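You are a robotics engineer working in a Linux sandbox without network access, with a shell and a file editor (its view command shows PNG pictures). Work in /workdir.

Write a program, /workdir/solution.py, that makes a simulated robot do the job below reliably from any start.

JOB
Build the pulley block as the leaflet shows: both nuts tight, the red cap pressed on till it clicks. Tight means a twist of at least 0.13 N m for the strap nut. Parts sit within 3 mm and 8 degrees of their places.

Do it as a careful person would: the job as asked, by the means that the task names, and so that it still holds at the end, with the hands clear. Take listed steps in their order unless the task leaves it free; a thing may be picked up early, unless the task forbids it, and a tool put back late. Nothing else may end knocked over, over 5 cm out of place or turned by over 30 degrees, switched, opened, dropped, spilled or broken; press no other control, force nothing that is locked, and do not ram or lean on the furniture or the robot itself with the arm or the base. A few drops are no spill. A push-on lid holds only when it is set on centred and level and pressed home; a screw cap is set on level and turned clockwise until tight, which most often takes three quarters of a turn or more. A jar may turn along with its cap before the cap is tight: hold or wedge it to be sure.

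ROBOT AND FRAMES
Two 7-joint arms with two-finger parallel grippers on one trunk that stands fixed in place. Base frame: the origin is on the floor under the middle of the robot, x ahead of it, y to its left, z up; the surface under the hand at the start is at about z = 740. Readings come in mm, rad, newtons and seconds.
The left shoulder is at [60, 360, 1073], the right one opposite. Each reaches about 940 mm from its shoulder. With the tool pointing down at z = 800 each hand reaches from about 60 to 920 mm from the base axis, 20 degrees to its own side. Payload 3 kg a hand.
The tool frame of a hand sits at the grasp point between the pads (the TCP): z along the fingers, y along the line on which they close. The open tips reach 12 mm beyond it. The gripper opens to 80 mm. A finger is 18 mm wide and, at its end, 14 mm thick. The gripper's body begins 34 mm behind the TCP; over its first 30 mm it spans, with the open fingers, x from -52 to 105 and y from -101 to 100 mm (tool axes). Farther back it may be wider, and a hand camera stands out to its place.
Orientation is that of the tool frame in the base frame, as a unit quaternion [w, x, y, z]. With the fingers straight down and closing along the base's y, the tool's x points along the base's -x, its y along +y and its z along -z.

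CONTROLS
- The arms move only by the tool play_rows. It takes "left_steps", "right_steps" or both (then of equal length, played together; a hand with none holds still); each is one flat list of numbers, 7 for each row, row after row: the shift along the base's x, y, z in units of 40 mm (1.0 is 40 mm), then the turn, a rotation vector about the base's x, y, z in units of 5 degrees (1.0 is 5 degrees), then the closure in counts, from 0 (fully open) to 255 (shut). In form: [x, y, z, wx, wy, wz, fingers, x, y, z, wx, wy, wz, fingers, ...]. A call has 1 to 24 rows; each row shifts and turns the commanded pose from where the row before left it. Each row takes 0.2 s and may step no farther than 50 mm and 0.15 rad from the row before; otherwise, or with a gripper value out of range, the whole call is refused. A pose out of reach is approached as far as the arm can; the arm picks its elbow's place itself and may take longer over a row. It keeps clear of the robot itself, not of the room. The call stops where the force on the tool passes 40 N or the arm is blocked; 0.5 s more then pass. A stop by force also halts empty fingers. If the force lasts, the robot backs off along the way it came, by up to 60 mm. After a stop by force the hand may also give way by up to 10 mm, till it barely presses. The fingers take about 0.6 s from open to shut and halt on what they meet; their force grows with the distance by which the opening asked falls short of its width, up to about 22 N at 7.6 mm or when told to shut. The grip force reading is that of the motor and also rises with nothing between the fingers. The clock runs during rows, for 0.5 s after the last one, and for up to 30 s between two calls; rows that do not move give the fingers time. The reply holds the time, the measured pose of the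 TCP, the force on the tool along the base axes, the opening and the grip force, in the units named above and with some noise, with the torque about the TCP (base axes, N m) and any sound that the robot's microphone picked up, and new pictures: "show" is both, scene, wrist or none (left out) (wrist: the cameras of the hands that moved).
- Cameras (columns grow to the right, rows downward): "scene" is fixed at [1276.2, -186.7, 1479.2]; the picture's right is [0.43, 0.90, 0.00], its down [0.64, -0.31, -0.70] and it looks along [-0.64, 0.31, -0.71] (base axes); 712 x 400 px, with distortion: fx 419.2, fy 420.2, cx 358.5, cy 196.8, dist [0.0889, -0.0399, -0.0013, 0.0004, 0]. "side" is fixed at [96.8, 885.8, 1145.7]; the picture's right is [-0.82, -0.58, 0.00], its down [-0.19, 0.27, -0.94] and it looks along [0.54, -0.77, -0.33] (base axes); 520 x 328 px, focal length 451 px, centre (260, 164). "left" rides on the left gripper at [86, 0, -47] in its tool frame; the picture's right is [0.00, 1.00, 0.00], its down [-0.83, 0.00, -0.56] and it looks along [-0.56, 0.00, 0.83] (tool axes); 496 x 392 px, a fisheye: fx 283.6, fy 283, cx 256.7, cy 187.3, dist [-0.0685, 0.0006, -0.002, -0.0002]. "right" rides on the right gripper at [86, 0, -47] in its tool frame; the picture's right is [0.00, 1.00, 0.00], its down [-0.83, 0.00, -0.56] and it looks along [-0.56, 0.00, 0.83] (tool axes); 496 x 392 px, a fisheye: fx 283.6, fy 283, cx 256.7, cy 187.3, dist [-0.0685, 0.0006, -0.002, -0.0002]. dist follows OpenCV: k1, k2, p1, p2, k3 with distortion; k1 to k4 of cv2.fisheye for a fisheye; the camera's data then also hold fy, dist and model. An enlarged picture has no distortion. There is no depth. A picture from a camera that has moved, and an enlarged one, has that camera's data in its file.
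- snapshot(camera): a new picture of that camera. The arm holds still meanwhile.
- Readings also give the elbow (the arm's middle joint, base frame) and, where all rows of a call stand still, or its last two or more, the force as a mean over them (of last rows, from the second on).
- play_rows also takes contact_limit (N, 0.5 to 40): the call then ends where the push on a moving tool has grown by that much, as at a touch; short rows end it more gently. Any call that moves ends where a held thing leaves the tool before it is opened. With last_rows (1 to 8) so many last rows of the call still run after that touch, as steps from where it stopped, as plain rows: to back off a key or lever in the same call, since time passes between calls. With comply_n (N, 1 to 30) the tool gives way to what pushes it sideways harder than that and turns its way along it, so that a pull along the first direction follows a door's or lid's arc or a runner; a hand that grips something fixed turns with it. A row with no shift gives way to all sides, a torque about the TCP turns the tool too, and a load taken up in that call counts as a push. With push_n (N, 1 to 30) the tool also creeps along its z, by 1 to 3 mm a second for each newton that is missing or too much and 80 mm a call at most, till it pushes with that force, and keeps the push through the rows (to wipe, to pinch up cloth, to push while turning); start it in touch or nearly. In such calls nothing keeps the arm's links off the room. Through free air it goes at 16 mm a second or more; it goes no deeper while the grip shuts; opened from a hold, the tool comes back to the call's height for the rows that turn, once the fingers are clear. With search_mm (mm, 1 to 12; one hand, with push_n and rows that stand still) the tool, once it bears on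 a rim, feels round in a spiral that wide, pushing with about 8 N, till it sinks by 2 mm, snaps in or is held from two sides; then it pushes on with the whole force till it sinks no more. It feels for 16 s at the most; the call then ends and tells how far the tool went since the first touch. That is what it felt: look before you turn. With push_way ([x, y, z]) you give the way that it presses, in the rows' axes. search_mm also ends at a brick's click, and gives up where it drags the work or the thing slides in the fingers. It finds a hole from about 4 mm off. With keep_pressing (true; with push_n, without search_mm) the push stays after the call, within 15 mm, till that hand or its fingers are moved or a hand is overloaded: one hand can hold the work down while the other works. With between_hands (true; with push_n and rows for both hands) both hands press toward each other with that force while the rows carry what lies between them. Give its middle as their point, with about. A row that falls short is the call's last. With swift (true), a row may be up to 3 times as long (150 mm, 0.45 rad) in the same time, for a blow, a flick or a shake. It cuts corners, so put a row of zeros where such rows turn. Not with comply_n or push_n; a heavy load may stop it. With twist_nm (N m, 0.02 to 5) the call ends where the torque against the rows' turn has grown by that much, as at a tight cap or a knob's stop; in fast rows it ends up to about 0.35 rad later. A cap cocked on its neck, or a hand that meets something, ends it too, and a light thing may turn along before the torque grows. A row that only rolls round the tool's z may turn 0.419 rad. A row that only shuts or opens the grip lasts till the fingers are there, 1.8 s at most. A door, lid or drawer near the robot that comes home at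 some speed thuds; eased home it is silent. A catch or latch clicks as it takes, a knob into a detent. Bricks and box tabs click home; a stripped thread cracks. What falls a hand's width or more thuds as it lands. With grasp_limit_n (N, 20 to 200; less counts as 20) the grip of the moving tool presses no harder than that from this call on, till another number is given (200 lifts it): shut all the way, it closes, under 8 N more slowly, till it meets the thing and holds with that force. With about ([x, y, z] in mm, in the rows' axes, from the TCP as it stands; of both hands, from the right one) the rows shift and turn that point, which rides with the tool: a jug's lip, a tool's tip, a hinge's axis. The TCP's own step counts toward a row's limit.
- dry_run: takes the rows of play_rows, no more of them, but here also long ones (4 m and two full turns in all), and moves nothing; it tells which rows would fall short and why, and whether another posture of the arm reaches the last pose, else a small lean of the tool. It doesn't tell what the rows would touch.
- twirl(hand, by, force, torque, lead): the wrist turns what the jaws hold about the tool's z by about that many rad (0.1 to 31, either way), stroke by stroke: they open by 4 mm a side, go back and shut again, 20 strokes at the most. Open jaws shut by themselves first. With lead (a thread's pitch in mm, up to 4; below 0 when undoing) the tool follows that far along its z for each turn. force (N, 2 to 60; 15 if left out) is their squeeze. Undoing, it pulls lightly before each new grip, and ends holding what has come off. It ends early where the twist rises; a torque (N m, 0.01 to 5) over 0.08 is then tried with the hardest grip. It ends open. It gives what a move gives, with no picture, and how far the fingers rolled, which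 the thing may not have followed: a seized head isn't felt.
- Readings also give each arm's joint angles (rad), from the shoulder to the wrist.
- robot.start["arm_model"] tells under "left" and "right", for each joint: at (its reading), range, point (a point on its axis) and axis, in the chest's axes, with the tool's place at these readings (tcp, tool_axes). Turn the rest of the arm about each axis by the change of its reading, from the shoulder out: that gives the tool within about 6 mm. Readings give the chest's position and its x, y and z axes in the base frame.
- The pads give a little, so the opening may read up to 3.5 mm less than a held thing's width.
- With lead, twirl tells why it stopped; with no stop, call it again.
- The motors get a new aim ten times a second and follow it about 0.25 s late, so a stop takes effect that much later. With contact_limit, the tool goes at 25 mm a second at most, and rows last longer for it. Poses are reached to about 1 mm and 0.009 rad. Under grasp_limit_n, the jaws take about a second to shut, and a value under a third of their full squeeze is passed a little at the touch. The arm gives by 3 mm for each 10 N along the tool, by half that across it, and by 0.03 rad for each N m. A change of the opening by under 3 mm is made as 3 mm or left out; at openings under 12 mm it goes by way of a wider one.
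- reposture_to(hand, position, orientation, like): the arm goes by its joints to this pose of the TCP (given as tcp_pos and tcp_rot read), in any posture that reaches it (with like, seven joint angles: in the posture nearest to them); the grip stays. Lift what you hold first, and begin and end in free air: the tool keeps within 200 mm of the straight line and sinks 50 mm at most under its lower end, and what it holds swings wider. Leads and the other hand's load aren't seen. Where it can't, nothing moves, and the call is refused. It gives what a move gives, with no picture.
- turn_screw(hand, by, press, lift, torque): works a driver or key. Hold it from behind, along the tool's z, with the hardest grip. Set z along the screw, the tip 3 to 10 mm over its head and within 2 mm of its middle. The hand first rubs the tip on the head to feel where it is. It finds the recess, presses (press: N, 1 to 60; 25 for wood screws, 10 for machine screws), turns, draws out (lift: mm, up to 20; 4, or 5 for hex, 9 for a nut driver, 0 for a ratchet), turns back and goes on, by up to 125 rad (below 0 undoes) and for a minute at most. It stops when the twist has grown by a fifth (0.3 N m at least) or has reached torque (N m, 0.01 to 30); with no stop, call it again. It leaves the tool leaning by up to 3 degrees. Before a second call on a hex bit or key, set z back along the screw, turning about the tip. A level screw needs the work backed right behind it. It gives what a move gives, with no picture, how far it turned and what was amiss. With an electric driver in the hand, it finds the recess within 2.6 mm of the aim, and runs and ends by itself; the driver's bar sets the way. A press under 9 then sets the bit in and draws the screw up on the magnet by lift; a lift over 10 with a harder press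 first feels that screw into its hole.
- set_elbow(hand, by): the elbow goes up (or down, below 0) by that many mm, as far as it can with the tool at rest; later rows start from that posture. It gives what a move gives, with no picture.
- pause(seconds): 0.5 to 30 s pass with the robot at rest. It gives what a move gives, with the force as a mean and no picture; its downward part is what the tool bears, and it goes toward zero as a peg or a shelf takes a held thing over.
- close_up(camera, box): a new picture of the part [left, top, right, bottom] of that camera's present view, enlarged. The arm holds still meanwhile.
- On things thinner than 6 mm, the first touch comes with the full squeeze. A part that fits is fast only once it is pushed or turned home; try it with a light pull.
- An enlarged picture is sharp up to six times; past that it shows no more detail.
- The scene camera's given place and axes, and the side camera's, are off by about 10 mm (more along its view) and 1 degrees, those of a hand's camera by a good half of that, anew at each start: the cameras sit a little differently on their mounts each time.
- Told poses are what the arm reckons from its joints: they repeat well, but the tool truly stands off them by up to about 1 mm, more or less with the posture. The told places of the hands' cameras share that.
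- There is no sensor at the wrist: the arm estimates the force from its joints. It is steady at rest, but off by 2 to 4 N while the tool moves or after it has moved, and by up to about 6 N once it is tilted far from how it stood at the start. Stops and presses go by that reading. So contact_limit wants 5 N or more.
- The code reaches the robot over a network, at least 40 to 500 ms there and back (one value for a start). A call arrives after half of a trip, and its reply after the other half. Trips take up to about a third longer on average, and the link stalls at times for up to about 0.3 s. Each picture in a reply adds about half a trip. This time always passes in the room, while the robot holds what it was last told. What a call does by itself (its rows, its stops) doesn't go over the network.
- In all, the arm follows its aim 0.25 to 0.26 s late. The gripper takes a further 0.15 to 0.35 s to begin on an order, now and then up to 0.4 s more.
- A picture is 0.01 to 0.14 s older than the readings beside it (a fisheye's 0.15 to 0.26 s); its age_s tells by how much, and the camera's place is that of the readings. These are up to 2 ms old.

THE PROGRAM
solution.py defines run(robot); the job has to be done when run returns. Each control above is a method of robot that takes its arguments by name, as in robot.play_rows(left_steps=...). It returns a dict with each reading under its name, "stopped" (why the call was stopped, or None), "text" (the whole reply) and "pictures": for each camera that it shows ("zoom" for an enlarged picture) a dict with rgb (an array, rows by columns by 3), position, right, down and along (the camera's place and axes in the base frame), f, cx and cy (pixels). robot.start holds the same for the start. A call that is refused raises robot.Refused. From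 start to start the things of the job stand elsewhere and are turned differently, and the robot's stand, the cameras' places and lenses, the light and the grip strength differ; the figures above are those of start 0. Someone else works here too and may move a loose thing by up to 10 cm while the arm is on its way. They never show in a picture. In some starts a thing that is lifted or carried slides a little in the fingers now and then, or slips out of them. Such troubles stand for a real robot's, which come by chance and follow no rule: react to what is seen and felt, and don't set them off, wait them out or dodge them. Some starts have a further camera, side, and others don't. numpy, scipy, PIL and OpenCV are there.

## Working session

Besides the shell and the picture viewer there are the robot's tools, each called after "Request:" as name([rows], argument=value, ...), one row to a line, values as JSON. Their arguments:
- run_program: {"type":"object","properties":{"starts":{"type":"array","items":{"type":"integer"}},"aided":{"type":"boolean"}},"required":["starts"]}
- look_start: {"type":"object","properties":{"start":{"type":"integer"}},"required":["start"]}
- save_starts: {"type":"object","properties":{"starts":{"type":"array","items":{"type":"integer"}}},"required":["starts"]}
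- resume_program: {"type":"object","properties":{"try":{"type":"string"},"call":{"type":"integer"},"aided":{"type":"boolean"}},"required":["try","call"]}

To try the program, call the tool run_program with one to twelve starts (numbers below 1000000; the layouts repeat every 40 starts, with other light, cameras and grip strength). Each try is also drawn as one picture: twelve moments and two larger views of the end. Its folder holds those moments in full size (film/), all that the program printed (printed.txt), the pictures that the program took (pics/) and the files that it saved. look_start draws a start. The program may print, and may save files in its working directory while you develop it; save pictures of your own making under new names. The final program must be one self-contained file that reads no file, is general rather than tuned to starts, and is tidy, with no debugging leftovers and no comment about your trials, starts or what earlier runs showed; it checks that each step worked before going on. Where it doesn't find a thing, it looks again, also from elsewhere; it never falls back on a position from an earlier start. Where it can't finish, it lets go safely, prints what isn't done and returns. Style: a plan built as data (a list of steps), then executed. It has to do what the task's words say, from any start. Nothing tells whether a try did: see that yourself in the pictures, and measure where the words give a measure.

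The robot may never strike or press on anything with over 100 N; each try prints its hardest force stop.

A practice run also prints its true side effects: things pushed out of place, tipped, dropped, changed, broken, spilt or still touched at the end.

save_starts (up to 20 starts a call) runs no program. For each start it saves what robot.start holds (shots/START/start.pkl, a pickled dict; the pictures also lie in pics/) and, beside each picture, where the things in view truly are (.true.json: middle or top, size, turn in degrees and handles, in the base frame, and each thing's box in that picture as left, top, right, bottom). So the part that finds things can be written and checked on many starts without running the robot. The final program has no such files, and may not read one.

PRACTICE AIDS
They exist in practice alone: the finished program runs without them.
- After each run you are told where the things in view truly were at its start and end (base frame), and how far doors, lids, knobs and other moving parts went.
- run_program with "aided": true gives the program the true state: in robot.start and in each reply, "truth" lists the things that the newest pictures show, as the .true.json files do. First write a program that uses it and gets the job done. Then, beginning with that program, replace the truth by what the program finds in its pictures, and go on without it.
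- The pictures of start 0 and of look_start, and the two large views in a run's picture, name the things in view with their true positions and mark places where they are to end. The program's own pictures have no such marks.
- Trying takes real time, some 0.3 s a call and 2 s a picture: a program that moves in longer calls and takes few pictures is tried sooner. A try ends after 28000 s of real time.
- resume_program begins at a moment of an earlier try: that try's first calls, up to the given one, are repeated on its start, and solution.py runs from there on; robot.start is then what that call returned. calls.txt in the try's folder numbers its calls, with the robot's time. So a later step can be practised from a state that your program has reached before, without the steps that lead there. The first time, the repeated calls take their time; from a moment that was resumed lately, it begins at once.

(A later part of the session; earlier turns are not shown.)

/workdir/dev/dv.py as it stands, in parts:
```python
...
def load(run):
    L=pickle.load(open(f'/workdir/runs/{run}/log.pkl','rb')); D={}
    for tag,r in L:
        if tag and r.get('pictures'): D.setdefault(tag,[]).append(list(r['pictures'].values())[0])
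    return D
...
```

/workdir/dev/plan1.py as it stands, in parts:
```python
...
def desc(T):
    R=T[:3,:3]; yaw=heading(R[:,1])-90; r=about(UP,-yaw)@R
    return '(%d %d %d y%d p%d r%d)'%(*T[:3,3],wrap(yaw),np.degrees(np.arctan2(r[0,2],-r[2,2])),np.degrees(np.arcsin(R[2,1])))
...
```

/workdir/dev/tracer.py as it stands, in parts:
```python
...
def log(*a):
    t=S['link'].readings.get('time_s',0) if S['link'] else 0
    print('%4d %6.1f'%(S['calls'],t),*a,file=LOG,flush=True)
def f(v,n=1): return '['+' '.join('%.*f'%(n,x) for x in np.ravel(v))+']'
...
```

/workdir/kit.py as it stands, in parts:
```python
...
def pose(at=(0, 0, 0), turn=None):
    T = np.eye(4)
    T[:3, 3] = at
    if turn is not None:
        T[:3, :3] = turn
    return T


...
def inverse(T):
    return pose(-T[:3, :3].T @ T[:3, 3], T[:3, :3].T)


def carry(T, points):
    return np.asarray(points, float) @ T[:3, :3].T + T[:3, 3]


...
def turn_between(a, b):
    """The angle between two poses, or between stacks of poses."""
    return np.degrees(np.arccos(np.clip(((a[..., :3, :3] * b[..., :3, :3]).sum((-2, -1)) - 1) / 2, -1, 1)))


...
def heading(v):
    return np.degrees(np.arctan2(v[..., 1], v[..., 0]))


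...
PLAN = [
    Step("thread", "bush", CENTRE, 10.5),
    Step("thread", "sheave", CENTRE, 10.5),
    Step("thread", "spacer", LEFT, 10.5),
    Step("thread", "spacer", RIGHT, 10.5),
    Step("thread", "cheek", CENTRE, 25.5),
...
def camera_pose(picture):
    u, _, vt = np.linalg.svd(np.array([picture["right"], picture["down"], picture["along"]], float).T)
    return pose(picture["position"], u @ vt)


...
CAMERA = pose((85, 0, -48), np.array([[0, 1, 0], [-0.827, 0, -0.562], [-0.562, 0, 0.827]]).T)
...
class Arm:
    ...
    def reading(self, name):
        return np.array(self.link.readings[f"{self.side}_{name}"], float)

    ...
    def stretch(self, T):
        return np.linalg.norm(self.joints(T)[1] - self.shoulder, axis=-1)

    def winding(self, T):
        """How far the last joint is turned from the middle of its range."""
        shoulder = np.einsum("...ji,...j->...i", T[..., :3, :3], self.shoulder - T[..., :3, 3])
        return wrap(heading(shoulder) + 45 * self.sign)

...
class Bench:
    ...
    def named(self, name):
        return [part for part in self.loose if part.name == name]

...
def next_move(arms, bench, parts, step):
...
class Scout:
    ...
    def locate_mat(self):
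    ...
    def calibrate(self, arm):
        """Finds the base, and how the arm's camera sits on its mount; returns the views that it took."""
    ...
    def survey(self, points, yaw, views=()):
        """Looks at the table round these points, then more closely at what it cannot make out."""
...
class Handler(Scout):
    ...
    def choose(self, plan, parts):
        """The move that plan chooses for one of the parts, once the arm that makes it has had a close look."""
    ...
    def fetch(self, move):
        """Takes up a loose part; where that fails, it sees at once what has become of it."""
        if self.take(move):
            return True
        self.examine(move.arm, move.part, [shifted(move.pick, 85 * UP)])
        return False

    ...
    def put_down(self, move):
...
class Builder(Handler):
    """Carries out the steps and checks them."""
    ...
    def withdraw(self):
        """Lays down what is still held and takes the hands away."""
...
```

```bash
cd /workdir && ls runs/040_start121 | head; cat runs/040_start121/printed.txt; wc -l runs/040_start121/calls.txt; tail -n 130 runs/040_start121/calls.txt | cut -c1-220; cat dev/dv.py
```

```text
calls.txt
film
film.png
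pics
printed.txt
solution.py
Stopped: the cap could not be fitted.
Not done: press the cap.
659 runs/040_start121/calls.txt
530 1220.5 s play_rows
531 1221.7 s play_rows
532 1222.7 s play_rows
533 1223.6 s play_rows
534 1225.6 s play_rows
535 1226.5 s play_rows
536 1228.9 s play_rows
537 1229.0 s close_up
538 1231.4 s play_rows
539 1231.5 s close_up
540 1233.5 s play_rows
541 1235.7 s play_rows
542 1236.6 s play_rows
543 1237.6 s play_rows
544 1239.5 s play_rows
545 1240.5 s play_rows
546 1242.9 s play_rows
547 1243.0 s close_up
548 1245.4 s play_rows
549 1245.5 s close_up
550 1247.4 s play_rows
551 1249.6 s play_rows
552 1250.6 s play_rows
553 1251.5 s play_rows
554 1252.5 s play_rows
555 1254.5 s play_rows
556 1255.4 s play_rows
557 1257.8 s play_rows
558 1257.9 s close_up
559 1260.4 s play_rows
560 1260.4 s close_up
561 1262.5 s play_rows
562 1264.7 s play_rows
563 1265.7 s play_rows
564 1266.8 s play_rows
565 1267.7 s play_rows
566 1269.7 s play_rows
567 1270.6 s play_rows
568 1273.0 s play_rows
569 1273.1 s close_up
570 1275.5 s play_rows
571 1275.6 s close_up
572 1277.5 s play_rows
573 1279.7 s play_rows
574 1280.6 s play_rows
575 1281.6 s play_rows
576 1282.5 s play_rows
577 1284.5 s play_rows
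578 1285.5 s play_rows
579 1287.9 s play_rows
580 1287.9 s close_up
581 1290.4 s play_rows
582 1290.5 s close_up
583 1292.5 s play_rows
584 1294.7 s play_rows
585 1295.6 s play_rows
586 1296.6 s play_rows
587 1297.6 s play_rows
588 1299.5 s play_rows
589 1300.5 s play_rows
590 1302.9 s play_rows
591 1303.0 s close_up
592 1305.5 s play_rows
593 1305.6 s close_up
594 1307.6 s play_rows
595 1309.8 s play_rows
596 1310.8 s play_rows
597 1312.7 s play_rows
598 1313.7 s play_rows
599 1316.1 s play_rows
600 1316.2 s close_up
601 1318.6 s play_rows
602 1318.7 s close_up
603 1320.8 s play_rows
604 1323.0 s play_rows
605 1323.9 s play_rows
606 1324.9 s play_rows
607 1325.8 s play_rows
608 1327.8 s play_rows
609 1328.8 s play_rows
610 1331.2 s play_rows
611 1331.2 s close_up
612 1333.7 s play_rows
613 1333.8 s close_up
614 1335.8 s play_rows
615 1338.0 s play_rows
616 1338.9 s play_rows
617 1339.9 s play_rows
618 1340.8 s play_rows
619 1342.8 s play_rows
620 1343.8 s play_rows
621 1346.2 s play_rows
622 1346.2 s close_up
623 1348.7 s play_rows
624 1348.8 s close_up
625 1350.8 s play_rows
626 1353.0 s play_rows
627 1353.9 s play_rows
628 1355.9 s play_rows
629 1356.8 s play_rows
630 1359.2 s play_rows
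631 1359.3 s close_up
632 1361.7 s play_rows
633 1361.8 s close_up
634 1363.7 s play_rows
635 1365.9 s play_rows
636 1367.9 s play_rows
637 1368.8 s play_rows
638 1371.2 s play_rows
639 1371.3 s close_up
640 1373.8 s play_rows
641 1373.9 s close_up
642 1375.9 s play_rows
643 1378.1 s play_rows
644 1379.0 s play_rows
645 1381.0 s play_rows
646 1382.0 s play_rows
647 1384.4 s play_rows
648 1384.4 s close_up
649 1386.9 s play_rows
650 1387.0 s close_up
651 1389.0 s play_rows
652 1391.2 s play_rows
653 1392.2 s play_rows
654 1394.3 s play_rows
655 1395.3 s play_rows
656 1397.7 s play_rows
657 1397.8 s close_up
658 1403.8 s play_rows
659 1405.0 s play_rows
from kit import *
import pickle
from PIL import Image
def load(run):
    L=pickle.load(open(f'/workdir/runs/{run}/log.pkl','rb')); D={}
    for tag,r in L:
        if tag and r.get('pictures'): D.setdefault(tag,[]).append(list(r['pictures'].values())[0])
    return D
def draw(view,shape,T,hidden=None,size=None,text='',shift=(0,0),crop=True):
    _,px,_=model_edges(view,shape,T,hidden); px=px+shift
    im=view.rgb.copy(); k=1.0; o=np.zeros(2)
    if size:
        if crop and len(px):
            lo,hi=px.min(0),px.max(0); c=(lo+hi)/2; r=(hi-lo).max()*0.62+3
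        else: c=view.size/2; r=view.size.max()/2
        k=size/2/r; o=c-r
        im=cv2.warpAffine(im,np.array([[k,0,-o[0]*k],[0,k,-o[1]*k]]),(size,size),flags=cv2.INTER_CUBIC)
    for p in (px-o)*k: cv2.circle(im,tuple(np.round(p*16).astype(int)),14,(255,0,255),-1,cv2.LINE_AA,4)
    im=np.ascontiguousarray(im[::-1,::-1]); 
    for i,t in enumerate(text.split('\n')): cv2.putText(im,t,(3,14+15*i),0,0.45,(255,255,0),1,cv2.LINE_AA)
    return im
def sheet(ims,cols,out='/tmp/a.png'):
    ims=list(ims)
    while len(ims)%cols: ims.append(ims[0]*0)
    Image.fromarray(np.vstack([np.hstack(ims[i:i+cols]) for i in range(0,len(ims),cols)])).save(out)
np.set_printoptions(precision=2,suppress=True,linewidth=160)
def loadviews(run):
    out=[]
    for tag,d,T,tool,w in pickle.load(open(f'/workdir/runs/{run}/views.pkl','rb')):
        v=View.__new__(View); v.__dict__=d|{'layers':None}; out.append((tag,v,T,tool,w))
    return out
def ortho(v,c,r,n=480,ax=((-1,0,0),(0,-1,0)),grid=2,label=2):
    t=(np.arange(n)-n/2+.5)*2*r/n
    P=np.array(c,float)+t[:,None,None]*np.array(ax[0])+t[None,:,None]*np.array(ax[1])
    uv=v.project(P).astype(np.float32); im=cv2.remap(v.rgb,uv,None,cv2.INTER_CUBIC)
    im=(255*(im/255.)**0.7).astype(np.uint8); ov=im.copy()
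    for g in np.arange(-(r//grid)*grid,r,grid):
        x=int(round(g/(2*r)*n+n/2-.5)); cv2.line(ov,(x,0),(x,n),(0,255,255),1); cv2.line(ov,(0,x),(n,x),(0,255,255),1)
        if round(g/grid)%label==0: cv2.putText(im,'%g'%g,(x+1,10),0,.35,(255,255,255)); cv2.putText(im,'%g'%g,(1,x-1),0,.35,(255,255,255))
    return cv2.addWeighted(im,.8,ov,.2,0)
def survey_log(run):
    L=pickle.load(open(f'/workdir/runs/{run}/log.pkl','rb'))
    M={l[1]:l[2] for l in L if l[0]=='fit'}; B={l[1]:l[3] for l in L if l[0]=='fit'}
    cal={s:[View(l[2],M[s]) for l in L if l[0]=='cal' and l[1]==s] for s in M}
    tiles=[]
    for l in L:
        if l[0]=='tile': v=View(l[2],M[l[1]]); v.side=l[1]; v.truth=l[4]; v.tool=l[3]; tiles.append(v)
    return cal,tiles,B,M,L
def survey_data(run):
    C=pickle.load(open('/workdir/dev/cals.pkl','rb'))[run]
    L=pickle.load(open(f'/workdir/runs/{run}/log.pkl','rb'))
    tiles=[]
    for l in L:
        if l[0]=='tile': v=View(l[2],C[l[1]][0]); v.side=l[1]; v.tool=l[3]; tiles.append(v)
    a,b=C['left'][1],C['right'][1]
    mat=pose([*(a[:2,3]+b[:2,3])/2,749],about(UP,(heading(a[:3,0])+heading(b[:3,0]))/2-90))
    return tiles,mat
SHAPES={k:v.shape for k,v in KINDS.items()}
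def unpickle(path):
    out=[]; f=open(path,'rb')
    while True:
        try: out.append(pickle.load(f))
        except EOFError: return out
def mkview(d,rgb=None):
    v=View.__new__(View); v.__dict__=dict(d); v.rgb=cv2.imdecode(d['png'],1) if rgb is None else rgb; v.forget(); return v
def saved(run): return [(r[0],mkview(r[1]),*r[2:]) for r in unpickle(f'/workdir/runs/{run}/views.pkl')]
def crop(view,point,r,size=200,text=''):
    c=view.project(point); R=r*view.scale(point); k=size/2/R; o=c-R
    im=cv2.warpAffine(view.rgb,np.array([[k,0,-o[0]*k],[0,k,-o[1]*k]]),(size,size),flags=cv2.INTER_CUBIC); im=np.ascontiguousarray(im[::-1,::-1])
    for i,t in enumerate(text.split('\n')): cv2.putText(im,t,(3,14+15*i),0,0.45,(255,255,0),1,cv2.LINE_AA)
    return im
def tiles_of(run):
    import os
    if os.path.exists(f'/workdir/runs/{run}/views.pkl') and run>='024':
        R=[r for r in saved(run) if r[0]=='tile']; return [r[1] for r in R],R[0][2]
    return survey_data(run)
import glob
def pic(run,n):
    fs=sorted(glob.glob(f'/workdir/runs/{run}/pics/*_zoom.png'),key=lambda p:int(p.split('/')[-1].split('_')[0])); return np.array(Image.open(fs[n-1]).convert('RGB'))
def records(run): return unpickle(f'/workdir/runs/{run}/fits.pkl')
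def view_of(run,r): return mkview(r['view'],pic(run,r['view']['n']))
def bench_rec(run):
    r=[r for r in records(run) if r['ctx']=='bench'][0]; b=Bench(r['mat']); b.loose=[Part(n,p) for n,p in r['parts']]; return b
```

```bash
cd /workdir && ls runs/040_start121/pics | sort -n | tail -n 70 | tr '\n' ' '; f=$(ls runs/040_start121/pics/*.json | sort | tail -1); cat $f; echo; cat src/d_vision.py | sed -n 1,75p; cat dev/plan1.py; cat dev/resume.py; cat dev/sol_full.py; cat dev/tracer.py
```

```text
533_zoom.json 533_zoom.png 537_zoom.json 537_zoom.png 538_zoom.json 538_zoom.png 548_zoom.json 548_zoom.png 550_zoom.json 550_zoom.png 555_zoom.json 555_zoom.png 561_zoom.json 561_zoom.png 571_zoom.json 571_zoom.png 576_zoom.json 576_zoom.png 581_zoom.json 581_zoom.png 592_zoom.json 592_zoom.png 594_zoom.json 594_zoom.png 603_zoom.json 603_zoom.png 605_zoom.json 605_zoom.png 614_zoom.json 614_zoom.png 616_zoom.json 616_zoom.png 625_zoom.json 625_zoom.png 627_zoom.json 627_zoom.png 636_zoom.json 636_zoom.png 638_zoom.json 638_zoom.png 647_zoom.json 647_zoom.png 650_zoom.json 650_zoom.png 657_zoom.json 657_zoom.png 659_zoom.json 659_zoom.png 668_zoom.json 668_zoom.png 670_zoom.json 670_zoom.png 679_zoom.json 679_zoom.png 681_zoom.json 681_zoom.png 688_zoom.json 688_zoom.png 690_zoom.json 690_zoom.png 696_zoom.json 696_zoom.png 698_zoom.json 698_zoom.png 706_zoom.json 706_zoom.png 708_zoom.json 708_zoom.png 715_zoom.json 715_zoom.png {"position": [890.4, 12.5, 931.0], "right": [0.0227, -0.9997, 0.0052], "down": [-0.9969, -0.0223, 0.0756], "along": [-0.0755, -0.007, -0.9971], "f": 1850.3, "cx": 390.7, "cy": -61.5, "age_s": 0.23}
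# ---------------------------------------------------------------- pictures

BINS = 8


def camera_pose(picture):
    u, _, vt = np.linalg.svd(np.array([picture["right"], picture["down"], picture["along"]], float).T)
    return pose(picture["position"], u @ vt)


class View:
    """A picture, with the camera's told pose corrected by mount."""

    def __init__(self, picture, mount=np.eye(4)):
        self.told = camera_pose(picture)
        self.pose = self.told @ mount
        self.focal = np.array([picture["f"], picture.get("fy", picture["f"])], float)
        self.centre = np.array([picture["cx"], picture["cy"]], float)
        self.model, self.dist = picture.get("model"), picture.get("dist")
        self.rgb = np.ascontiguousarray(picture["rgb"][..., :3])
        self.size = np.array(self.rgb.shape[1::-1])
        self.forget()

    @property
    def eye(self):
        return self.pose[:3, 3]

    def project(self, points):
        q = carry(inverse(self.pose), points)
        if self.model == "fisheye":
            r = np.hypot(q[..., 0], q[..., 1]) + 1e-9
            t = np.arctan2(r, q[..., 2])
            flat = q[..., :2] * (t * np.polyval([*self.dist[::-1], 1], t * t) / r)[..., None]
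        else:
            flat = q[..., :2] / np.maximum(q[..., 2:], 1e-3)
        return flat * self.focal + self.centre

    def ground(self, pixels, height):
        """Where the rays of these pixels of an enlarged picture meet a level plane."""
        rays = np.c_[(pixels - self.centre) / self.focal, np.ones(len(pixels))] @ self.pose[:3, :3].T
        return self.eye + rays * (height - self.eye[2]) / np.minimum(rays[:, 2:], -1e-3)

    def inside(self, pixels, border=2):
        return ((pixels > border) & (pixels < self.size - 1 - border)).all(-1)

    def rates(self, points):
        """How the pixels of these points move with them: an array of 2 x 3 matrices."""
        here = self.project(points)
        return np.stack([self.project(points + 0.01 * axis) - here for axis in np.eye(3)], -1) / 0.01

    def scale(self, point):
        """Pixels for each mm at this point."""
        return float(np.linalg.svd(self.rates(np.array([point], float))[0], compute_uv=False)[1])

    def colours(self, points):
        pixels = self.project(points).astype(np.float32)
        flat = pixels.reshape(-1, pixels.shape[-2], 2)
        return cv2.remap(self.rgb, flat, None, cv2.INTER_LINEAR).reshape(*pixels.shape[:-1], 3)

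    def gradients(self):
        """The structure tensor of the log colours (trace, and the doubled direction as a vector), in units of grain."""
        if self.slopes is None:
            image = cv2.GaussianBlur(np.log(self.rgb.astype(np.float32) + 30), (0, 0), 1.0)
            gx, gy = (cv2.Scharr(image, cv2.CV_32F, dx, 1 - dx, scale=1 / 32) for dx in (1, 0))
            tensor = np.dstack([(gx * gx + gy * gy).sum(2), (gx * gx - gy * gy).sum(2), 2 * (gx * gy).sum(2)])
            self.slopes = tensor / max(12 * float(np.median(tensor[..., 0])), 4e-4)
        return self.slopes

    def forget(self):
        self.slopes = self.layers = None

    def ridges(self):
        """Thin edges: how sure each is, and the direction across it."""
        tensor = self.gradients()
        power = np.hypot(tensor[..., 1], tensor[..., 2])
from dv import *
import sys,time
from truth import truth
NAME={'bronze bush':'bush','black spacer':'spacer','white sheave':'sheave','teak cheek':'cheek','steel strap':'strap','small becket eye':'small eye','large head eye':'large eye'}
class R: start=pickle.load(open('/workdir/shots/0/start.pkl','rb'))
link=Link(R); arms=[Arm(link,s) for s in('left','right')]
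def bench_of(s):
    T=truth(s); st=[x for x in T if 'strap' in x['name']][0]['centre']
    b=Bench(pose((st[0]-110,st[1],749)))
    try: old=[Part(n,p) for n,p in pickle.load(open(f'/workdir/dev/lay_{s}.pkl','rb'))[1]]
    except FileNotFoundError: old=[]
    for x in T:
        if x['name'] not in NAME: continue
        n=NAME[x['name']]; t=min(x['tilt'],180-x['tilt']); c=np.array(x['centre'])+[0,0,.5]
        near=[p for p in old if p.name==n and np.linalg.norm(p.middle-c)<6]
        if near and (t>3 or 'eye' in n): Rm=near[0].pose[:3,:3]
        elif n=='sheave': Rm=about(UP,90)@about((0,1,0),t)
        else: Rm=about(UP,x['yaw'])@about((0,1,0),t)
        p=Part(n,pose(c-Rm@KINDS[n].shape.middle,Rm))
        if n not in('cheek','strap'): sk=carry(p.pose,p.shape.skin); p.pose[2,3]-=(sk[:,2]-b.floor(sk)).min()
        b.loose.append(p.plain())
    b.loose+=[p for p in old if p.name in('nut','cap','washer')]
    return b
def desc(T):
    R=T[:3,:3]; yaw=heading(R[:,1])-90; r=about(UP,-yaw)@R
    return '(%d %d %d y%d p%d r%d)'%(*T[:3,3],wrap(yaw),np.degrees(np.arctan2(r[0,2],-r[2,2])),np.degrees(np.arcsin(R[2,1])))
def text(m): return '%s %s %s->%s drop %.0f cost %.0f%s'%(m.part.name,m.arm.side[0],desc(m.pick),desc(m.put),(m.put@inverse(m.pick)@m.frame)[2,3]-m.goal[2,3],m.cost,('' if m.final else ' RELAY')+(' grip w%.0f c%.0f a%.0f'%(m.grip.width,m.grip.cost,m.grip.aside) if m.grip.cost>4.5 else '')+' sh %.1f st %.0f'%(purchase(m.grip,(inverse(m.pick)@m.frame)[None])[0],m.arm.stretch(m.pick)))
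if __name__=='__main__':
  verbose='-v' in sys.argv
  for s in map(int,[a for a in sys.argv[1:] if a!='-v']):
    b=bench_of(s); t=time.time(); notes=[]
    for part in list(b.loose):
        if np.linalg.norm(part.middle-b.mat[:3,3])<170:
            pl=Planner(arms,b,part,[x for x in PLAN if x.name==part.name][-1])
            if pl.threatened():
                m=pl.relay()
                if verbose or not m or part.name!='strap' or m.cost>52: notes.append('STAGE '+(text(m) if m else 'NONE '+part.name))
                if m: b.loose.remove(part); b.loose.append(m.outcome())
    for step in PLAN:
        for k in range(4):
            parts=[p for p in b.loose if p.name==step.name] if k==0 else [part]
            if not parts: break
            m=next_move(arms,b,parts,step)
            if m is None: notes.append('NONE %s %s'%(step.name,[((p.middle-b.mat[:3,3]).round(),round(p.tilt)) for p in parts])); b.loose.remove(parts[0]); break
            if verbose or m.cost>(24 if m.final else 45): notes.append(text(m))
            b.loose.remove(m.part)
            if m.final: break
            part=m.outcome(); b.loose.append(part)
        b.built.append(step)
    [print(s,'%.0fs'%(time.time()-t),n) for n in notes]; sys.stdout.flush()
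import tracer, pickle, kit, os
from tracer import log, f
from dv import *
def builder(robot,run,step=None):
    s=int(run.split('start')[1]); path=f'/workdir/shots/{s}/start.pkl'
    old=pickle.load(open(path if os.path.exists(path) else '/workdir/shots/0/start.pkl','rb'))
    for k in('arm_model','pictures'): robot.start[k]=old[k]
    b=Builder(robot)
    for side in('left','right'): b.link.robot.start[side+'_joint angles']=old[side+'_joint angles']
    R=records(run); st=[r for r in R if r['ctx']=='state' and r['built']==step]
    if st:
        r=st[0]; b.bench=Bench(r['mat']); b.bench.base=r['base']; b.bench.built=PLAN[:step]; b.bench.loose=[Part(n,p,weighed=w) for n,p,w in r['parts']]
        for a,m in zip(b.arms,r['mounts']): a.mount=m
    else: b.bench=bench_rec(run)
    for a in b.arms: a.opening=a.width
    return b
import sys; sys.path[:0]=['/workdir','/workdir/dev']
from tracer import run
"""Dev wrapper: logs what the kit does."""
import kit, pickle, sys, time, traceback, numpy as np, cv2, resource
from kit import *
from dv import draw, sheet
from plan1 import desc, text
NAMES={id(k.shape):n for n,k in KINDS.items()}|{id(getattr(kit,n)):n for n in('PINS','TIPS','FOOT','JIG','MAT','STAND','PLATES')}
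LOG=open('trace.txt','w'); REC=open('fits.pkl','wb'); S=dict(link=None,calls=0,pics=0,ims=[],ctx='',b=None,step='')
def log(*a):
    t=S['link'].readings.get('time_s',0) if S['link'] else 0
    print('%4d %6.1f'%(S['calls'],t),*a,file=LOG,flush=True)
def f(v,n=1): return '['+' '.join('%.*f'%(n,x) for x in np.ravel(v))+']'
def wrap_(owner,name,after=None,before=None,ctx=None):
    real=getattr(owner,name)
    def w(*a,**k):
        old=S['ctx']
        if ctx: S['ctx']=ctx
        pre=before(*a,**k) if before else None
        try: r=real(*a,**k)
        except Lost as e:
            if ctx or name=='check_hold': log('LOST in',name,f(e.place,0))
            raise
        finally: S['ctx']=old
        if after: after(r,pre,*a,**k)
        return r
    setattr(owner,name,w)
real_call=Link.call
def call(self,control,**a):
    S['link']=self; r=real_call(self,control,**a); S['calls']+=1
    if control=='close_up': S['pics']+=1; r['pictures']['zoom']['n']=S['pics']
    side=a.get('hand') or ('left' if 'left_steps' in a else 'right' if 'right_steps' in a else None)
    opts={k:v for k,v in a.items() if not k.endswith('steps') and k!='hand'}
    if side and (opts or r.get('stopped') or r.get('heard') or 'out of reach' in r['text'] or S['ctx']=='press'):
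        log('   ',control,side[0],opts,'tcp',f(r[side+'_tcp_pos']),'F',f(r[side+'_force']),'w',r[side+'_width'],'STOP:'+r['stopped'][:150] if r.get('stopped') else '','HEARD:%s'%r['heard'] if r.get('heard') else '','rolled %s'%r['fingers rolled'] if 'fingers rolled' in r else '','OUT OF REACH' if 'out of reach' in r['text'] else '')
    if side and 'out of reach' in r['text'] and control!='reposture_to': i=r['text'].find('out of reach'); log('      ',r['text'][i+45:].split('\n')[0][:140])
    if side and (np.abs(np.array(r[side+'_joint angles'])[[0,2]]).sum()>3.4 or r[side+'_joint angles'][3]<0.6 or 'out of reach' in r['text']): log('       JOINTS',side,f(r[side+'_joint angles'],2),f(r[side+'_tcp_pos'],0))
    return r
Link.call=call
real_view=View.__init__
def vinit(self,p,*a): real_view(self,p,*a); self.n=p.get('n')
View.__init__=vinit
real_occ=kit.occluder
def occ(solids,tool=None,width=0.0):
    h=real_occ(solids,tool,width); h.args=([(NAMES[id(s)],T) for s,T in solids],tool,width); return h
kit.occluder=occ
def vdict(v): return {k:x for k,x in v.__dict__.items() if k not in('rgb','slopes','layers')}
def a_align(r,_,view,shape,guesses,reach,spread,hidden=None,tries=1):
    if S['ctx'] in('','survey'): return
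    n=NAMES[id(shape)]; g=guesses[0]
    pickle.dump(dict(ctx=S['ctx'],step=S['step'],view=vdict(view),shape=n,guesses=guesses,reach=reach,spread=spread,hidden=hidden and hidden.args,pose=r.pose,support=r.support),REC); REC.flush()
    log('     fit',S['ctx'],n,'pic',view.n,'sup %.2f'%r.support,'d',f(carry(r.pose,shape.middle)-carry(g,shape.middle)),'rot',f(np.degrees(rotvec(r.pose[:3,:3]@g[:3,:3].T))))
    S['ims'].append(cv2.imencode('.jpg',draw(view,shape,r.pose,hidden,size=200,text='%s %s\n%d %.2f'%(S['ctx'],n,view.n,r.support),crop=n!='PINS'))[1])
wrap_(kit,'align',a_align)
def a_ident(r,_,view,point,bench,close): pickle.dump(dict(ctx='identify',view=vdict(view),point=point,score=r.score,shape=r.name,pose=r.pose,mat=bench.mat),REC); log('     seen',r.name,'%.2f'%r.score,f(r.middle,0),'tilt %.0f'%r.tilt,'pic',view.n)
wrap_(kit,'identify',a_ident)
wrap_(kit,'fit_mount',lambda r,_,*a:log('mount sup %.2f'%r.support,f(r.pose[:3,3]),'%.1f'%heading(r.pose[:3,0]),f(r.mount[:3,3])))
B=Builder
wrap_(B,'survey',lambda r,_,s,*a,**k:log('survey done; missing',dict(s.bench.missing()),'cpu %.0f'%time.process_time()),ctx='survey')
wrap_(B,'take_bearings',lambda r,_,s:pickle.dump(dict(ctx='bench',mat=s.bench.mat,parts=[(p.name,p.pose) for p in s.bench.loose]),REC))
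wrap_(B,'examine',ctx='examine'); wrap_(B,'measure_load',ctx='load'); wrap_(B,'measure_pins',lambda r,_,s,a:log('     base',f(s.bench.base[:3,3]),'%.1f'%heading(s.bench.base[:3,0])),ctx='pins'); wrap_(B,'measure_plates',lambda r,_,s,a:log('  PLATES',f((s.bench.base-s.bench.jig)[:3,3]),'%.1f'%(heading(s.bench.base[:3,0])-heading(s.bench.jig[:3,0]))),ctx='plates'); wrap_(B,'shove',lambda r,_,s,p:log('  SHOVE',p.part.name,r,f(p.part.middle))); wrap_(B,'check_hold'); wrap_(B,'press',ctx='press')
def a_insp(r,_,s,arm,step,*a,**k):
    off=inverse(s.bench.base@step.place)@r.pose; log('  SEAT',step.name,f(off[:3,3]),'tilt %.1f yaw %.1f'%(r.tilt,heading(off[:3,0])))
wrap_(B,'inspect',a_insp,ctx='inspect')
wrap_(Arm,'grip',lambda r,_,a,o,**k:None if o else log('     shut to %.1f'%a.width))
wrap_(B,'take',lambda r,_,s,m:log('  take',text(m)+' w %.1f g %.0f'%(m.arm.width,m.arm.reading('grip_force')),'' if r else 'FAILED'))
wrap_(B,'search_block',lambda r,_,s,*a:log('block searched; missing',dict(s.bench.missing()),'cpu %.0f'%time.process_time(),[(p.name,f(p.middle,0),'%.2f t%.0f'%(p.score,p.tilt)) for p in s.bench.loose if s.bench.on_block(p)]),ctx='survey')
wrap_(B,'choose',lambda r,_,s,*a:None if r else log('  NO MOVE'))
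wrap_(B,'still_there',lambda r,_,*a:None if r else log('  NOT THERE'),ctx='there')
wrap_(B,'lead_home',before=lambda s,part,step:log('  LEAD HOME',step.name))
wrap_(B,'set_aside',before=lambda s,m,step:log('  SET ASIDE',step.name))
wrap_(B,'square_up',before=lambda s:log('STEP square real %.0f'%(time.time()-T0)))
T0=time.time()
wrap_(B,'straighten_eyes',before=lambda s:log('STEP eyes'))
def no_twirl():
    real=B.sits
    B.screw=lambda s,arm:s.thread(arm)
    B.sits=lambda s,part,step:step.name=='nut' or real(s,part,step)
wrap_(B,'bring',lambda r,_,s,m,step:log('  bring',r,'bottom %.1f'%(m.arm.held().pose[2,3]-s.bench.base[2,3]),'lat',f((m.arm.held().pose-s.bench.base@step.place)[:2,3])))
def b_step(s,step): pickle.dump(dict(ctx='state',call=S['calls'],built=len(s.bench.built),mat=s.bench.mat,base=s.bench.base,parts=[(p.name,p.pose,p.weighed) for p in s.bench.loose],mounts=[a.mount for a in s.arms]),REC); REC.flush(); S['step']='%d %s'%(PLAN.index(step),step.name); log('STEP',S['step'],'cpu %.0f real %.0f'%(time.process_time(),time.time()-T0))
wrap_(B,'carry_out',before=b_step)
def run(robot):
    t=time.time()
    try: kit.run(robot)
    except Exception: print(traceback.format_exc()[-1500:])
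    finally:
        print('at',S['step'],'calls',S['calls'],'pics',S['pics'],'cpu %.0f real %.0f MB %d'%(time.process_time(),time.time()-t,resource.getrusage(0).ru_maxrss/1024))
        for k in range(0,len(S['ims']),48): sheet([cv2.imdecode(i,1) for i in S['ims'][k:k+48]],8,'fits%d.jpg'%(k//48))
```

```bash
cd /workdir && cat > dev/t121.py <<'EOF'
from plan1 import *
import json
run='040_start121'
fs=sorted(glob.glob(f'/workdir/runs/{run}/pics/*_zoom.json'),key=lambda p:int(p.split('/')[-1].split('_')[0]))
for p in fs[-34:]:
    d=json.load(open(p)); tool=camera_pose(d)@inverse(CAMERA)
    print(p.split('/')[-1],desc(tool),[(a.side[0],round(float(a.stretch(tool))),round(float(a.winding(tool)))) for a in arms])
EOF
./py dev/t121.py; cat src/c_parts.py
```

```text
537_zoom.json (664 -48 896 y-76 p0 r0) [('l', 642, 2), ('r', 593, -149)]
538_zoom.json (664 -48 896 y-76 p0 r0) [('l', 642, 2), ('r', 593, -149)]
548_zoom.json (665 -49 919 y-77 p0 r0) [('l', 645, 2), ('r', 596, -149)]
550_zoom.json (840 27 843 y-178 p-29 r0) [('l', 683, -103), ('r', 706, 102)]
555_zoom.json (840 12 845 y-178 p-29 r0) [('l', 689, -102), ('r', 698, 103)]
561_zoom.json (840 42 781 y-179 p-29 r0) [('l', 687, -103), ('r', 723, 99)]
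571_zoom.json (840 40 844 y-178 p-29 r0) [('l', 677, -104), ('r', 712, 101)]
576_zoom.json (840 9 846 y-178 p-30 r0) [('l', 689, -102), ('r', 696, 103)]
581_zoom.json (840 40 844 y-178 p-29 r0) [('l', 677, -104), ('r', 712, 101)]
592_zoom.json (841 10 847 y-179 p-29 r0) [('l', 689, -102), ('r', 698, 103)]
594_zoom.json (841 10 846 y-179 p-29 r0) [('l', 689, -102), ('r', 698, 103)]
603_zoom.json (840 10 846 y-178 p-30 r0) [('l', 689, -102), ('r', 697, 103)]
605_zoom.json (840 10 846 y-178 p-30 r0) [('l', 689, -102), ('r', 697, 103)]
614_zoom.json (839 11 847 y-178 p-29 r0) [('l', 688, -102), ('r', 697, 103)]
616_zoom.json (840 10 847 y-178 p-29 r0) [('l', 689, -102), ('r', 698, 103)]
625_zoom.json (840 11 846 y-178 p-29 r0) [('l', 689, -102), ('r', 698, 103)]
627_zoom.json (840 11 846 y-178 p-29 r0) [('l', 689, -102), ('r', 697, 103)]
636_zoom.json (840 11 847 y-178 p-30 r0) [('l', 689, -102), ('r', 697, 103)]
638_zoom.json (840 11 847 y-178 p-30 r0) [('l', 688, -102), ('r', 697, 103)]
647_zoom.json (841 10 846 y-178 p-29 r0) [('l', 690, -102), ('r', 698, 104)]
650_zoom.json (840 11 846 y-178 p-29 r0) [('l', 689, -102), ('r', 697, 103)]
657_zoom.json (840 11 846 y-178 p-29 r0) [('l', 688, -102), ('r', 698, 103)]
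659_zoom.json (840 10 846 y-178 p-29 r0) [('l', 689, -102), ('r', 698, 103)]
668_zoom.json (840 11 846 y-178 p-30 r0) [('l', 688, -102), ('r', 697, 103)]
670_zoom.json (840 11 846 y-178 p-30 r0) [('l', 688, -102), ('r', 697, 103)]
679_zoom.json (840 11 846 y-178 p-29 r0) [('l', 688, -102), ('r', 697, 103)]
681_zoom.json (840 11 846 y-178 p-29 r0) [('l', 688, -102), ('r', 697, 103)]
688_zoom.json (840 10 846 y-178 p-30 r0) [('l', 689, -102), ('r', 697, 103)]
690_zoom.json (840 10 846 y-178 p-30 r0) [('l', 689, -102), ('r', 697, 103)]
696_zoom.json (840 10 846 y-178 p-29 r0) [('l', 689, -102), ('r', 698, 103)]
698_zoom.json (840 11 846 y-178 p-30 r0) [('l', 689, -102), ('r', 698, 103)]
706_zoom.json (841 11 846 y-179 p-29 r0) [('l', 689, -102), ('r', 698, 103)]
708_zoom.json (840 11 846 y-179 p-29 r0) [('l', 689, -102), ('r', 698, 103)]
715_zoom.json (840 10 847 y-178 p-29 r0) [('l', 689, -102), ('r', 698, 103)]
# ---------------------------------------------------------------- the parts

PIN_SPACING = 44.0


def tube(radius, height, hole):
    return Shape([barrel(radius, height, 0.5), bore(hole, height, 0.5)])


def plate(outline, height, edge):
    rim = Wall([(-edge, 0), (0, edge), (0, height - edge), (-edge, height)], outline=outline)
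    return Shape([rim, bore(5.5, height, 0.4)] + [bore(3.55, height, 0.4, (x, 0)) for x in (PIN_SPACING, -PIN_SPACING)])


def eye(middle, radius, wire):
    t, corners = np.linspace(-np.pi / 2, np.pi / 2, 9), np.radians(np.arange(0, 360, 30))
    loop = evenly(radius * np.c_[np.cos(corners), np.sin(corners)], 72)
    ring = [Wall(np.c_[side * wire * np.cos(t), 7.5 + wire * np.sin(t)], (middle, 0), loop, side, creases=False)
            for side in (1, -1)]
    neck = Wall([(0, 5.2), (0, 9.8)], (12.5, 0), evenly(oval(5.5, 4.9, 20), 40))
    return Shape([barrel(9, 15, 0.5), bore(3.4, 15, 0.5)], ring, [neck])


@dataclass(frozen=True, eq=False)
class Grip:
    """A way to hold a part: the pads close to width along the y of frame, on a band that runs along its z."""
    width: float
    band: float
    frame: np.ndarray
    cost: float = 0.0
    aside: float = 0.0  # a hand that stands off the middle by this much draws the part over as it shuts

    @property
    def opening(self):
        return min(self.width + 9 + 2 * abs(self.aside), 80)


def round_grips(width, low, high, length=None):
    """Across the bore; a part of this length may lie on its side, and be held by its ends or from rim to rim."""
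    grips = [Grip(width, high - low, pose((low + high) / 2 * UP), abs(aside) * 0.6, aside)
             for aside in ((0, -14, 14, -24, 24) if length else (0,))]
    for skew, cost in ((90, 8), (45, 14), (-45, 14)) if length else ():
        turn = about((0, 1, 0), -90) @ about(UP, skew)
        grips.append(Grip(abs(turn[1, 1]) * width + abs(turn[2, 1]) * length, 10, pose(length / 2 * UP, turn), cost))
    return grips


def plate_grips(width, height, places, asides):
    return [Grip(width, height, pose((x, 0, height / 2)), abs(x) / 10 + 8 * bool(aside) + abs(aside) / 3, aside)
            for x in sorted({*places, *np.negative(places)}) for aside in sorted({*asides, *np.negative(asides)})]


def eye_grips(middle, radius):
    """By the boss, by the ring, or from end to end."""
    return [*(Grip(18, 15, pose((0, 0, 7.5), about(UP, yaw)), abs(yaw) / 10) for yaw in range(-45, 46, 15)),
            Grip(2 * radius, 5, pose((middle, 0, 7.5)), 14),
            Grip(middle + radius + 9, 5, pose(((middle + radius - 9) / 2, 0, 7.5), about(UP, 90)), 14)]


@dataclass(frozen=True, eq=False)
class Kind:
    shape: Shape
    colour: str
    grips: list
    rests: tuple = (0,)  # the tilts about its y at which it may lie
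    round: bool = True
    flips: bool = True  # either face may be the top

    @property
    def flat(self):
        return not self.round and len(self.shape.pieces) == 1

    @property
    def swivels(self):
        return not self.round and not self.flat

    @property
    def over(self):
        """The change of its frame that turns it over."""
        return pose(self.shape.high[2] * UP, about((1, 0, 0), 180))

    @property
    def sides(self):
        return [np.eye(4), self.over] if self.flips else [np.eye(4)]


SHEAVE = Shape([Wall([(28, 0), (28, 1.7), (23.5, 7), (28, 12.3), (28, 14)]), bore(8.4, 14, 1.0)])
NUT = Shape([Wall([(7.5, 0), (7.5, 6), (10, 6.01), (10.7, 6.8), (11, 7.5), (11, 16), (10.75, 16.6), (10.3, 17)]),
             Wall([(3.2, 0), (3.2, 17)], side=-1)])
CAP = Shape([Wall([(8.9, 0), (9.5, 0.6), (9.5, 8.9), (9.4, 9.2), (9.5, 9.5), (9.5, 12), (5.3, 14.8), (4.6, 15)]),
             Wall([(5.8, 0), (5.1, 0.7), (5.1, 10), (0, 10.01)], side=-1)])
CHEEK, STRAP = plate(oval(63, 29.5, 2.56), 7, 0.6), plate(stadium(55, 11), 4, 0.4)
KINDS = {
    "bush": Kind(tube(8, 14.4, 5.4), "brass", round_grips(16, 0, 14.4, 14.4), (0, 90)),
    "spacer": Kind(tube(9, 15, 3.4), "black", round_grips(18, 0, 15, 15), (0, 90)),
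    "washer": Kind(tube(12, 4, 5.4), "brass", round_grips(24, 0, 4)),
    "sheave": Kind(SHEAVE, "pale", round_grips(56, 0, 14), (0, 12)),
    "nut": Kind(NUT, "brass", round_grips(21.4, 7, 17, 17), (0, 90, 180), flips=False),
    "cap": Kind(CAP, "red", round_grips(19, 3, 12, 15), (0, 90, 180), flips=False),
    "cheek": Kind(CHEEK, "teak", plate_grips(59, 7, (0, 22), (0, 6)), round=False),
    "strap": Kind(STRAP, "pale", plate_grips(22, 4, (0, 20, 34, 43), (0, 10, 18)), round=False),
    "large eye": Kind(eye(33, 14, 3.5), "pale", eye_grips(33, 17.5), (-2, 6), round=False),
    "small eye": Kind(eye(27, 8, 2.5), "pale", eye_grips(27, 10.5), (0, 11), round=False),
}

# The base stands in a jig on a mat. The frame of the mat lies on its top, under the centre pin, with x away from the
# robot. The frame of the base is the same but for its x, which runs along the row of pins to the left.
MAT_TOP, MAT_THICKNESS, MAT_HALF = 749.0, 9.0, np.array([160.0, 350.0])
MAT = Shape([Wall([(0, -MAT_THICKNESS), (0, 0)], outline=mirrored(MAT_HALF, count=204))])
LEAFLET = pose((200, 0, -MAT_THICKNESS), about((0, 1, 0), 25))
LEAFLET_SIZE = np.array([210.0, 300.0])
PIN_TOP = 95.0
PINS, TIPS = (Shape([Wall([(5, low), (5, 92.5), (3.5, PIN_TOP)])],
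                    *([Wall([(3, low), (3, 92), (2, 94)], (x, 0))] for x in (PIN_SPACING, -PIN_SPACING)))
              for low in (10.5, 80.5))
FOOT = Shape([Wall([(-0.6, 3.5), (0, 4.1), (0, 9.9), (-0.6, 10.5)], outline=oval(63, 29.5, 2.56))])
JIG = Shape([Wall([(0, 0), (0, 9)], outline=mirrored((73, 21.5), (49.2, 38.9), count=160)),
             Wall([(0, 0), (0, 9)], outline=mirrored((65.5, 16.7), (45.5, 31.3), count=160), side=-1)])
STAND = Shape(*PINS.pieces, *FOOT.pieces, *JIG.pieces)
QUARTER = pose(turn=about(UP, 90))
REST_HEIGHT = 8.0  # of the rests under the plates
# Pegs and rests on the mat: x, y, half the length, half the width, height.
RESTS = np.array([(x, 115.5, 3.5, 3.5, 7) for x in (-110, -55, 0)] + [(x, 196, 2, 2, 7) for x in (-103, -41, 21, 83)]
                 + [(25, y, 2, 2, 9) for y in (-105, -165)] + [(85, y, 10, 3, 8) for y in (107, 123)]
                 + [(-49, -138, 18, 4, 4), (-114, -132, 12, 4, 5)] + [(110, y, 15, 3, 8) for y in (-26, 26)]
                 + [(x, y, 22, 4, 8) for x in (-105, 0, 105) for y in (-294, -242)])


# ---------------------------------------------------------------- the plan


@dataclass(frozen=True)
class Step:
    """A part goes on a pin, with its underside at the height seat and its x turned by heading from that of the base."""
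    action: str
    name: str
    pin: float
    seat: float
    heading: float = 0.0
    checks: tuple = ()  # what is seen to once the part is on

    @property
    def place(self):
        return pose((self.pin, 0, self.seat), about(UP, self.heading))


LEFT, CENTRE, RIGHT = PIN_SPACING, 0.0, -PIN_SPACING
PLAN = [
    Step("thread", "bush", CENTRE, 10.5),
    Step("thread", "sheave", CENTRE, 10.5),
    Step("thread", "spacer", LEFT, 10.5),
    Step("thread", "spacer", RIGHT, 10.5),
    Step("thread", "cheek", CENTRE, 25.5),
    Step("thread", "bush", CENTRE, 32.5),
    Step("thread", "sheave", CENTRE, 32.5),
    Step("thread", "small eye", LEFT, 32.5),
    Step("thread", "large eye", RIGHT, 32.5, heading=180),
    Step("thread", "cheek", CENTRE, 47.5),
    Step("thread", "bush", CENTRE, 54.5),
    Step("thread", "sheave", CENTRE, 54.5),
    Step("thread", "spacer", LEFT, 54.5),
    Step("thread", "spacer", RIGHT, 54.5),
    Step("thread", "cheek", CENTRE, 69.5),
    Step("thread", "strap", CENTRE, 76.5, checks=("straighten_eyes",)),
    Step("screw", "nut", LEFT, 80.5),
    Step("screw", "nut", RIGHT, 80.5),
    Step("thread", "washer", CENTRE, 80.5),
    Step("press", "cap", CENTRE, 85.5, checks=("straighten_eyes", "square_up")),
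]
PLATES = Shape(*([KINDS[step.name].shape.pieces[0][0].raised(step.seat)] for step in PLAN if KINDS[step.name].flat))
```

```bash
cd /workdir && cp solution.py dev/safe_040.py && cp -r src src_v29 && cat > solution.py <<'EOF'
import sys; sys.path[:0]=['/workdir','/workdir/dev']
import tracer
from tracer import *
def run(robot):
    b=Builder(robot)
    b.locate_mat()
    b.calibrate(b.arms[0])
    b.survey(carry(b.bench.mat,[(160,15,0),(160,160,0),(15,160,0)]),0)
    log([(p.name,f(p.middle,0)) for p in b.bench.loose]); log('mat',f(b.bench.mat[:3,3]),heading(b.bench.mat[:3,0]))
    pickle.dump((b.bench.mat,[(p.name,p.pose) for p in b.bench.loose]),open('bench.pkl','wb'))
    cap=b.bench.named('cap')[0]; step=PLAN[-1]
    real=b.feel
    def feel(arm,T):
        real(arm,T); log('FELT',desc(T),desc(arm.tool),f((arm.tool-T)[:3,3]),turn_between(arm.tool,T),f(arm.reading('force')),f(arm.reading('moment'),2),f(arm.reading('joint angles'),2))
        robot.snapshot(camera='scene')
        if 'side' in robot.start['pictures']: robot.snapshot(camera='side')
    b.feel=feel
    for k in range(2):
        move=b.choose(lambda some: next_move(b.arms,b.bench,some,step),[cap])
        log('cap',f(cap.middle),f(cap.pose[:3,2],2))
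        if b.fetch(move):
            b.put_down(move); break
    b.withdraw()
EOF
```

```text
(no output)
```

Request:
run_program(starts=[121])

```text
start 121: the program ran to its end; ended at 138 s after 49 calls; force stops 0; side effects: none; picture: runs/041_start121/film.png
truly, at the start (base frame, mm): bronze bush middle [512.0, 60.0, 756.0], turned -79.0 degrees; white sheave middle [645.0, 222.0, 756.0], turned 72.0 degrees; black spacer middle [774.0, 201.0, 756.0], turned -30.0 degrees; black spacer middle [730.0, 260.0, 756.0], turned 28.0 degrees; teak cheek middle [560.0, -318.0, 760.0], turned -90.0 degrees; bronze bush middle [614.0, 122.0, 756.0], turned 26.0 degrees; white sheave middle [683.0, 370.0, 747.0], turned 74.0 degrees; small becket eye middle [818.0, -171.0, 755.0], turned 115.0 degrees; large head eye middle [569.0, -165.0, 755.0], turned 107.0 degrees; teak cheek middle [665.0, -318.0, 760.0], turned -90.0 degrees; bronze bush middle [526.0, 118.0, 756.0], turned -89.0 degrees; white sheave middle [529.0, 350.0, 747.0], turned 180.0 degrees; black spacer middle [751.0, 323.0, 747.0], turned 93.0 degrees; black spacer middle [526.0, 248.0, 756.0], turned 150.0 degrees; teak cheek middle [770.0, -318.0, 760.0], turned -90.0 degrees; steel strap middle [775.0, -50.0, 759.0], turned -90.0 degrees
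truly, at the end (base frame, mm): bronze bush middle [512.0, 60.0, 756.0], turned -79.0 degrees; white sheave middle [645.0, 222.0, 756.0], turned 72.0 degrees; black spacer middle [774.0, 201.0, 756.0], turned -30.0 degrees; black spacer middle [730.0, 260.0, 756.0], turned 28.0 degrees; teak cheek middle [560.0, -318.0, 760.0], turned -90.0 degrees; bronze bush middle [614.0, 122.0, 756.0], turned 26.0 degrees; white sheave middle [683.0, 370.0, 747.0], turned 74.0 degrees; small becket eye middle [818.0, -171.0, 755.0], turned 115.0 degrees; large head eye middle [572.0, -167.0, 755.0], turned 106.0 degrees; teak cheek middle [665.0, -318.0, 760.0], turned -90.0 degrees; bronze bush middle [526.0, 118.0, 756.0], turned -89.0 degrees; white sheave middle [529.0, 350.0, 747.0], turned 180.0 degrees; black spacer middle [751.0, 323.0, 747.0], turned 93.0 degrees; black spacer middle [526.0, 248.0, 756.0], turned 150.0 degrees; teak cheek middle [770.0, -318.0, 760.0], turned -90.0 degrees; steel strap middle [775.0, -50.0, 759.0], turned -90.0 degrees
```

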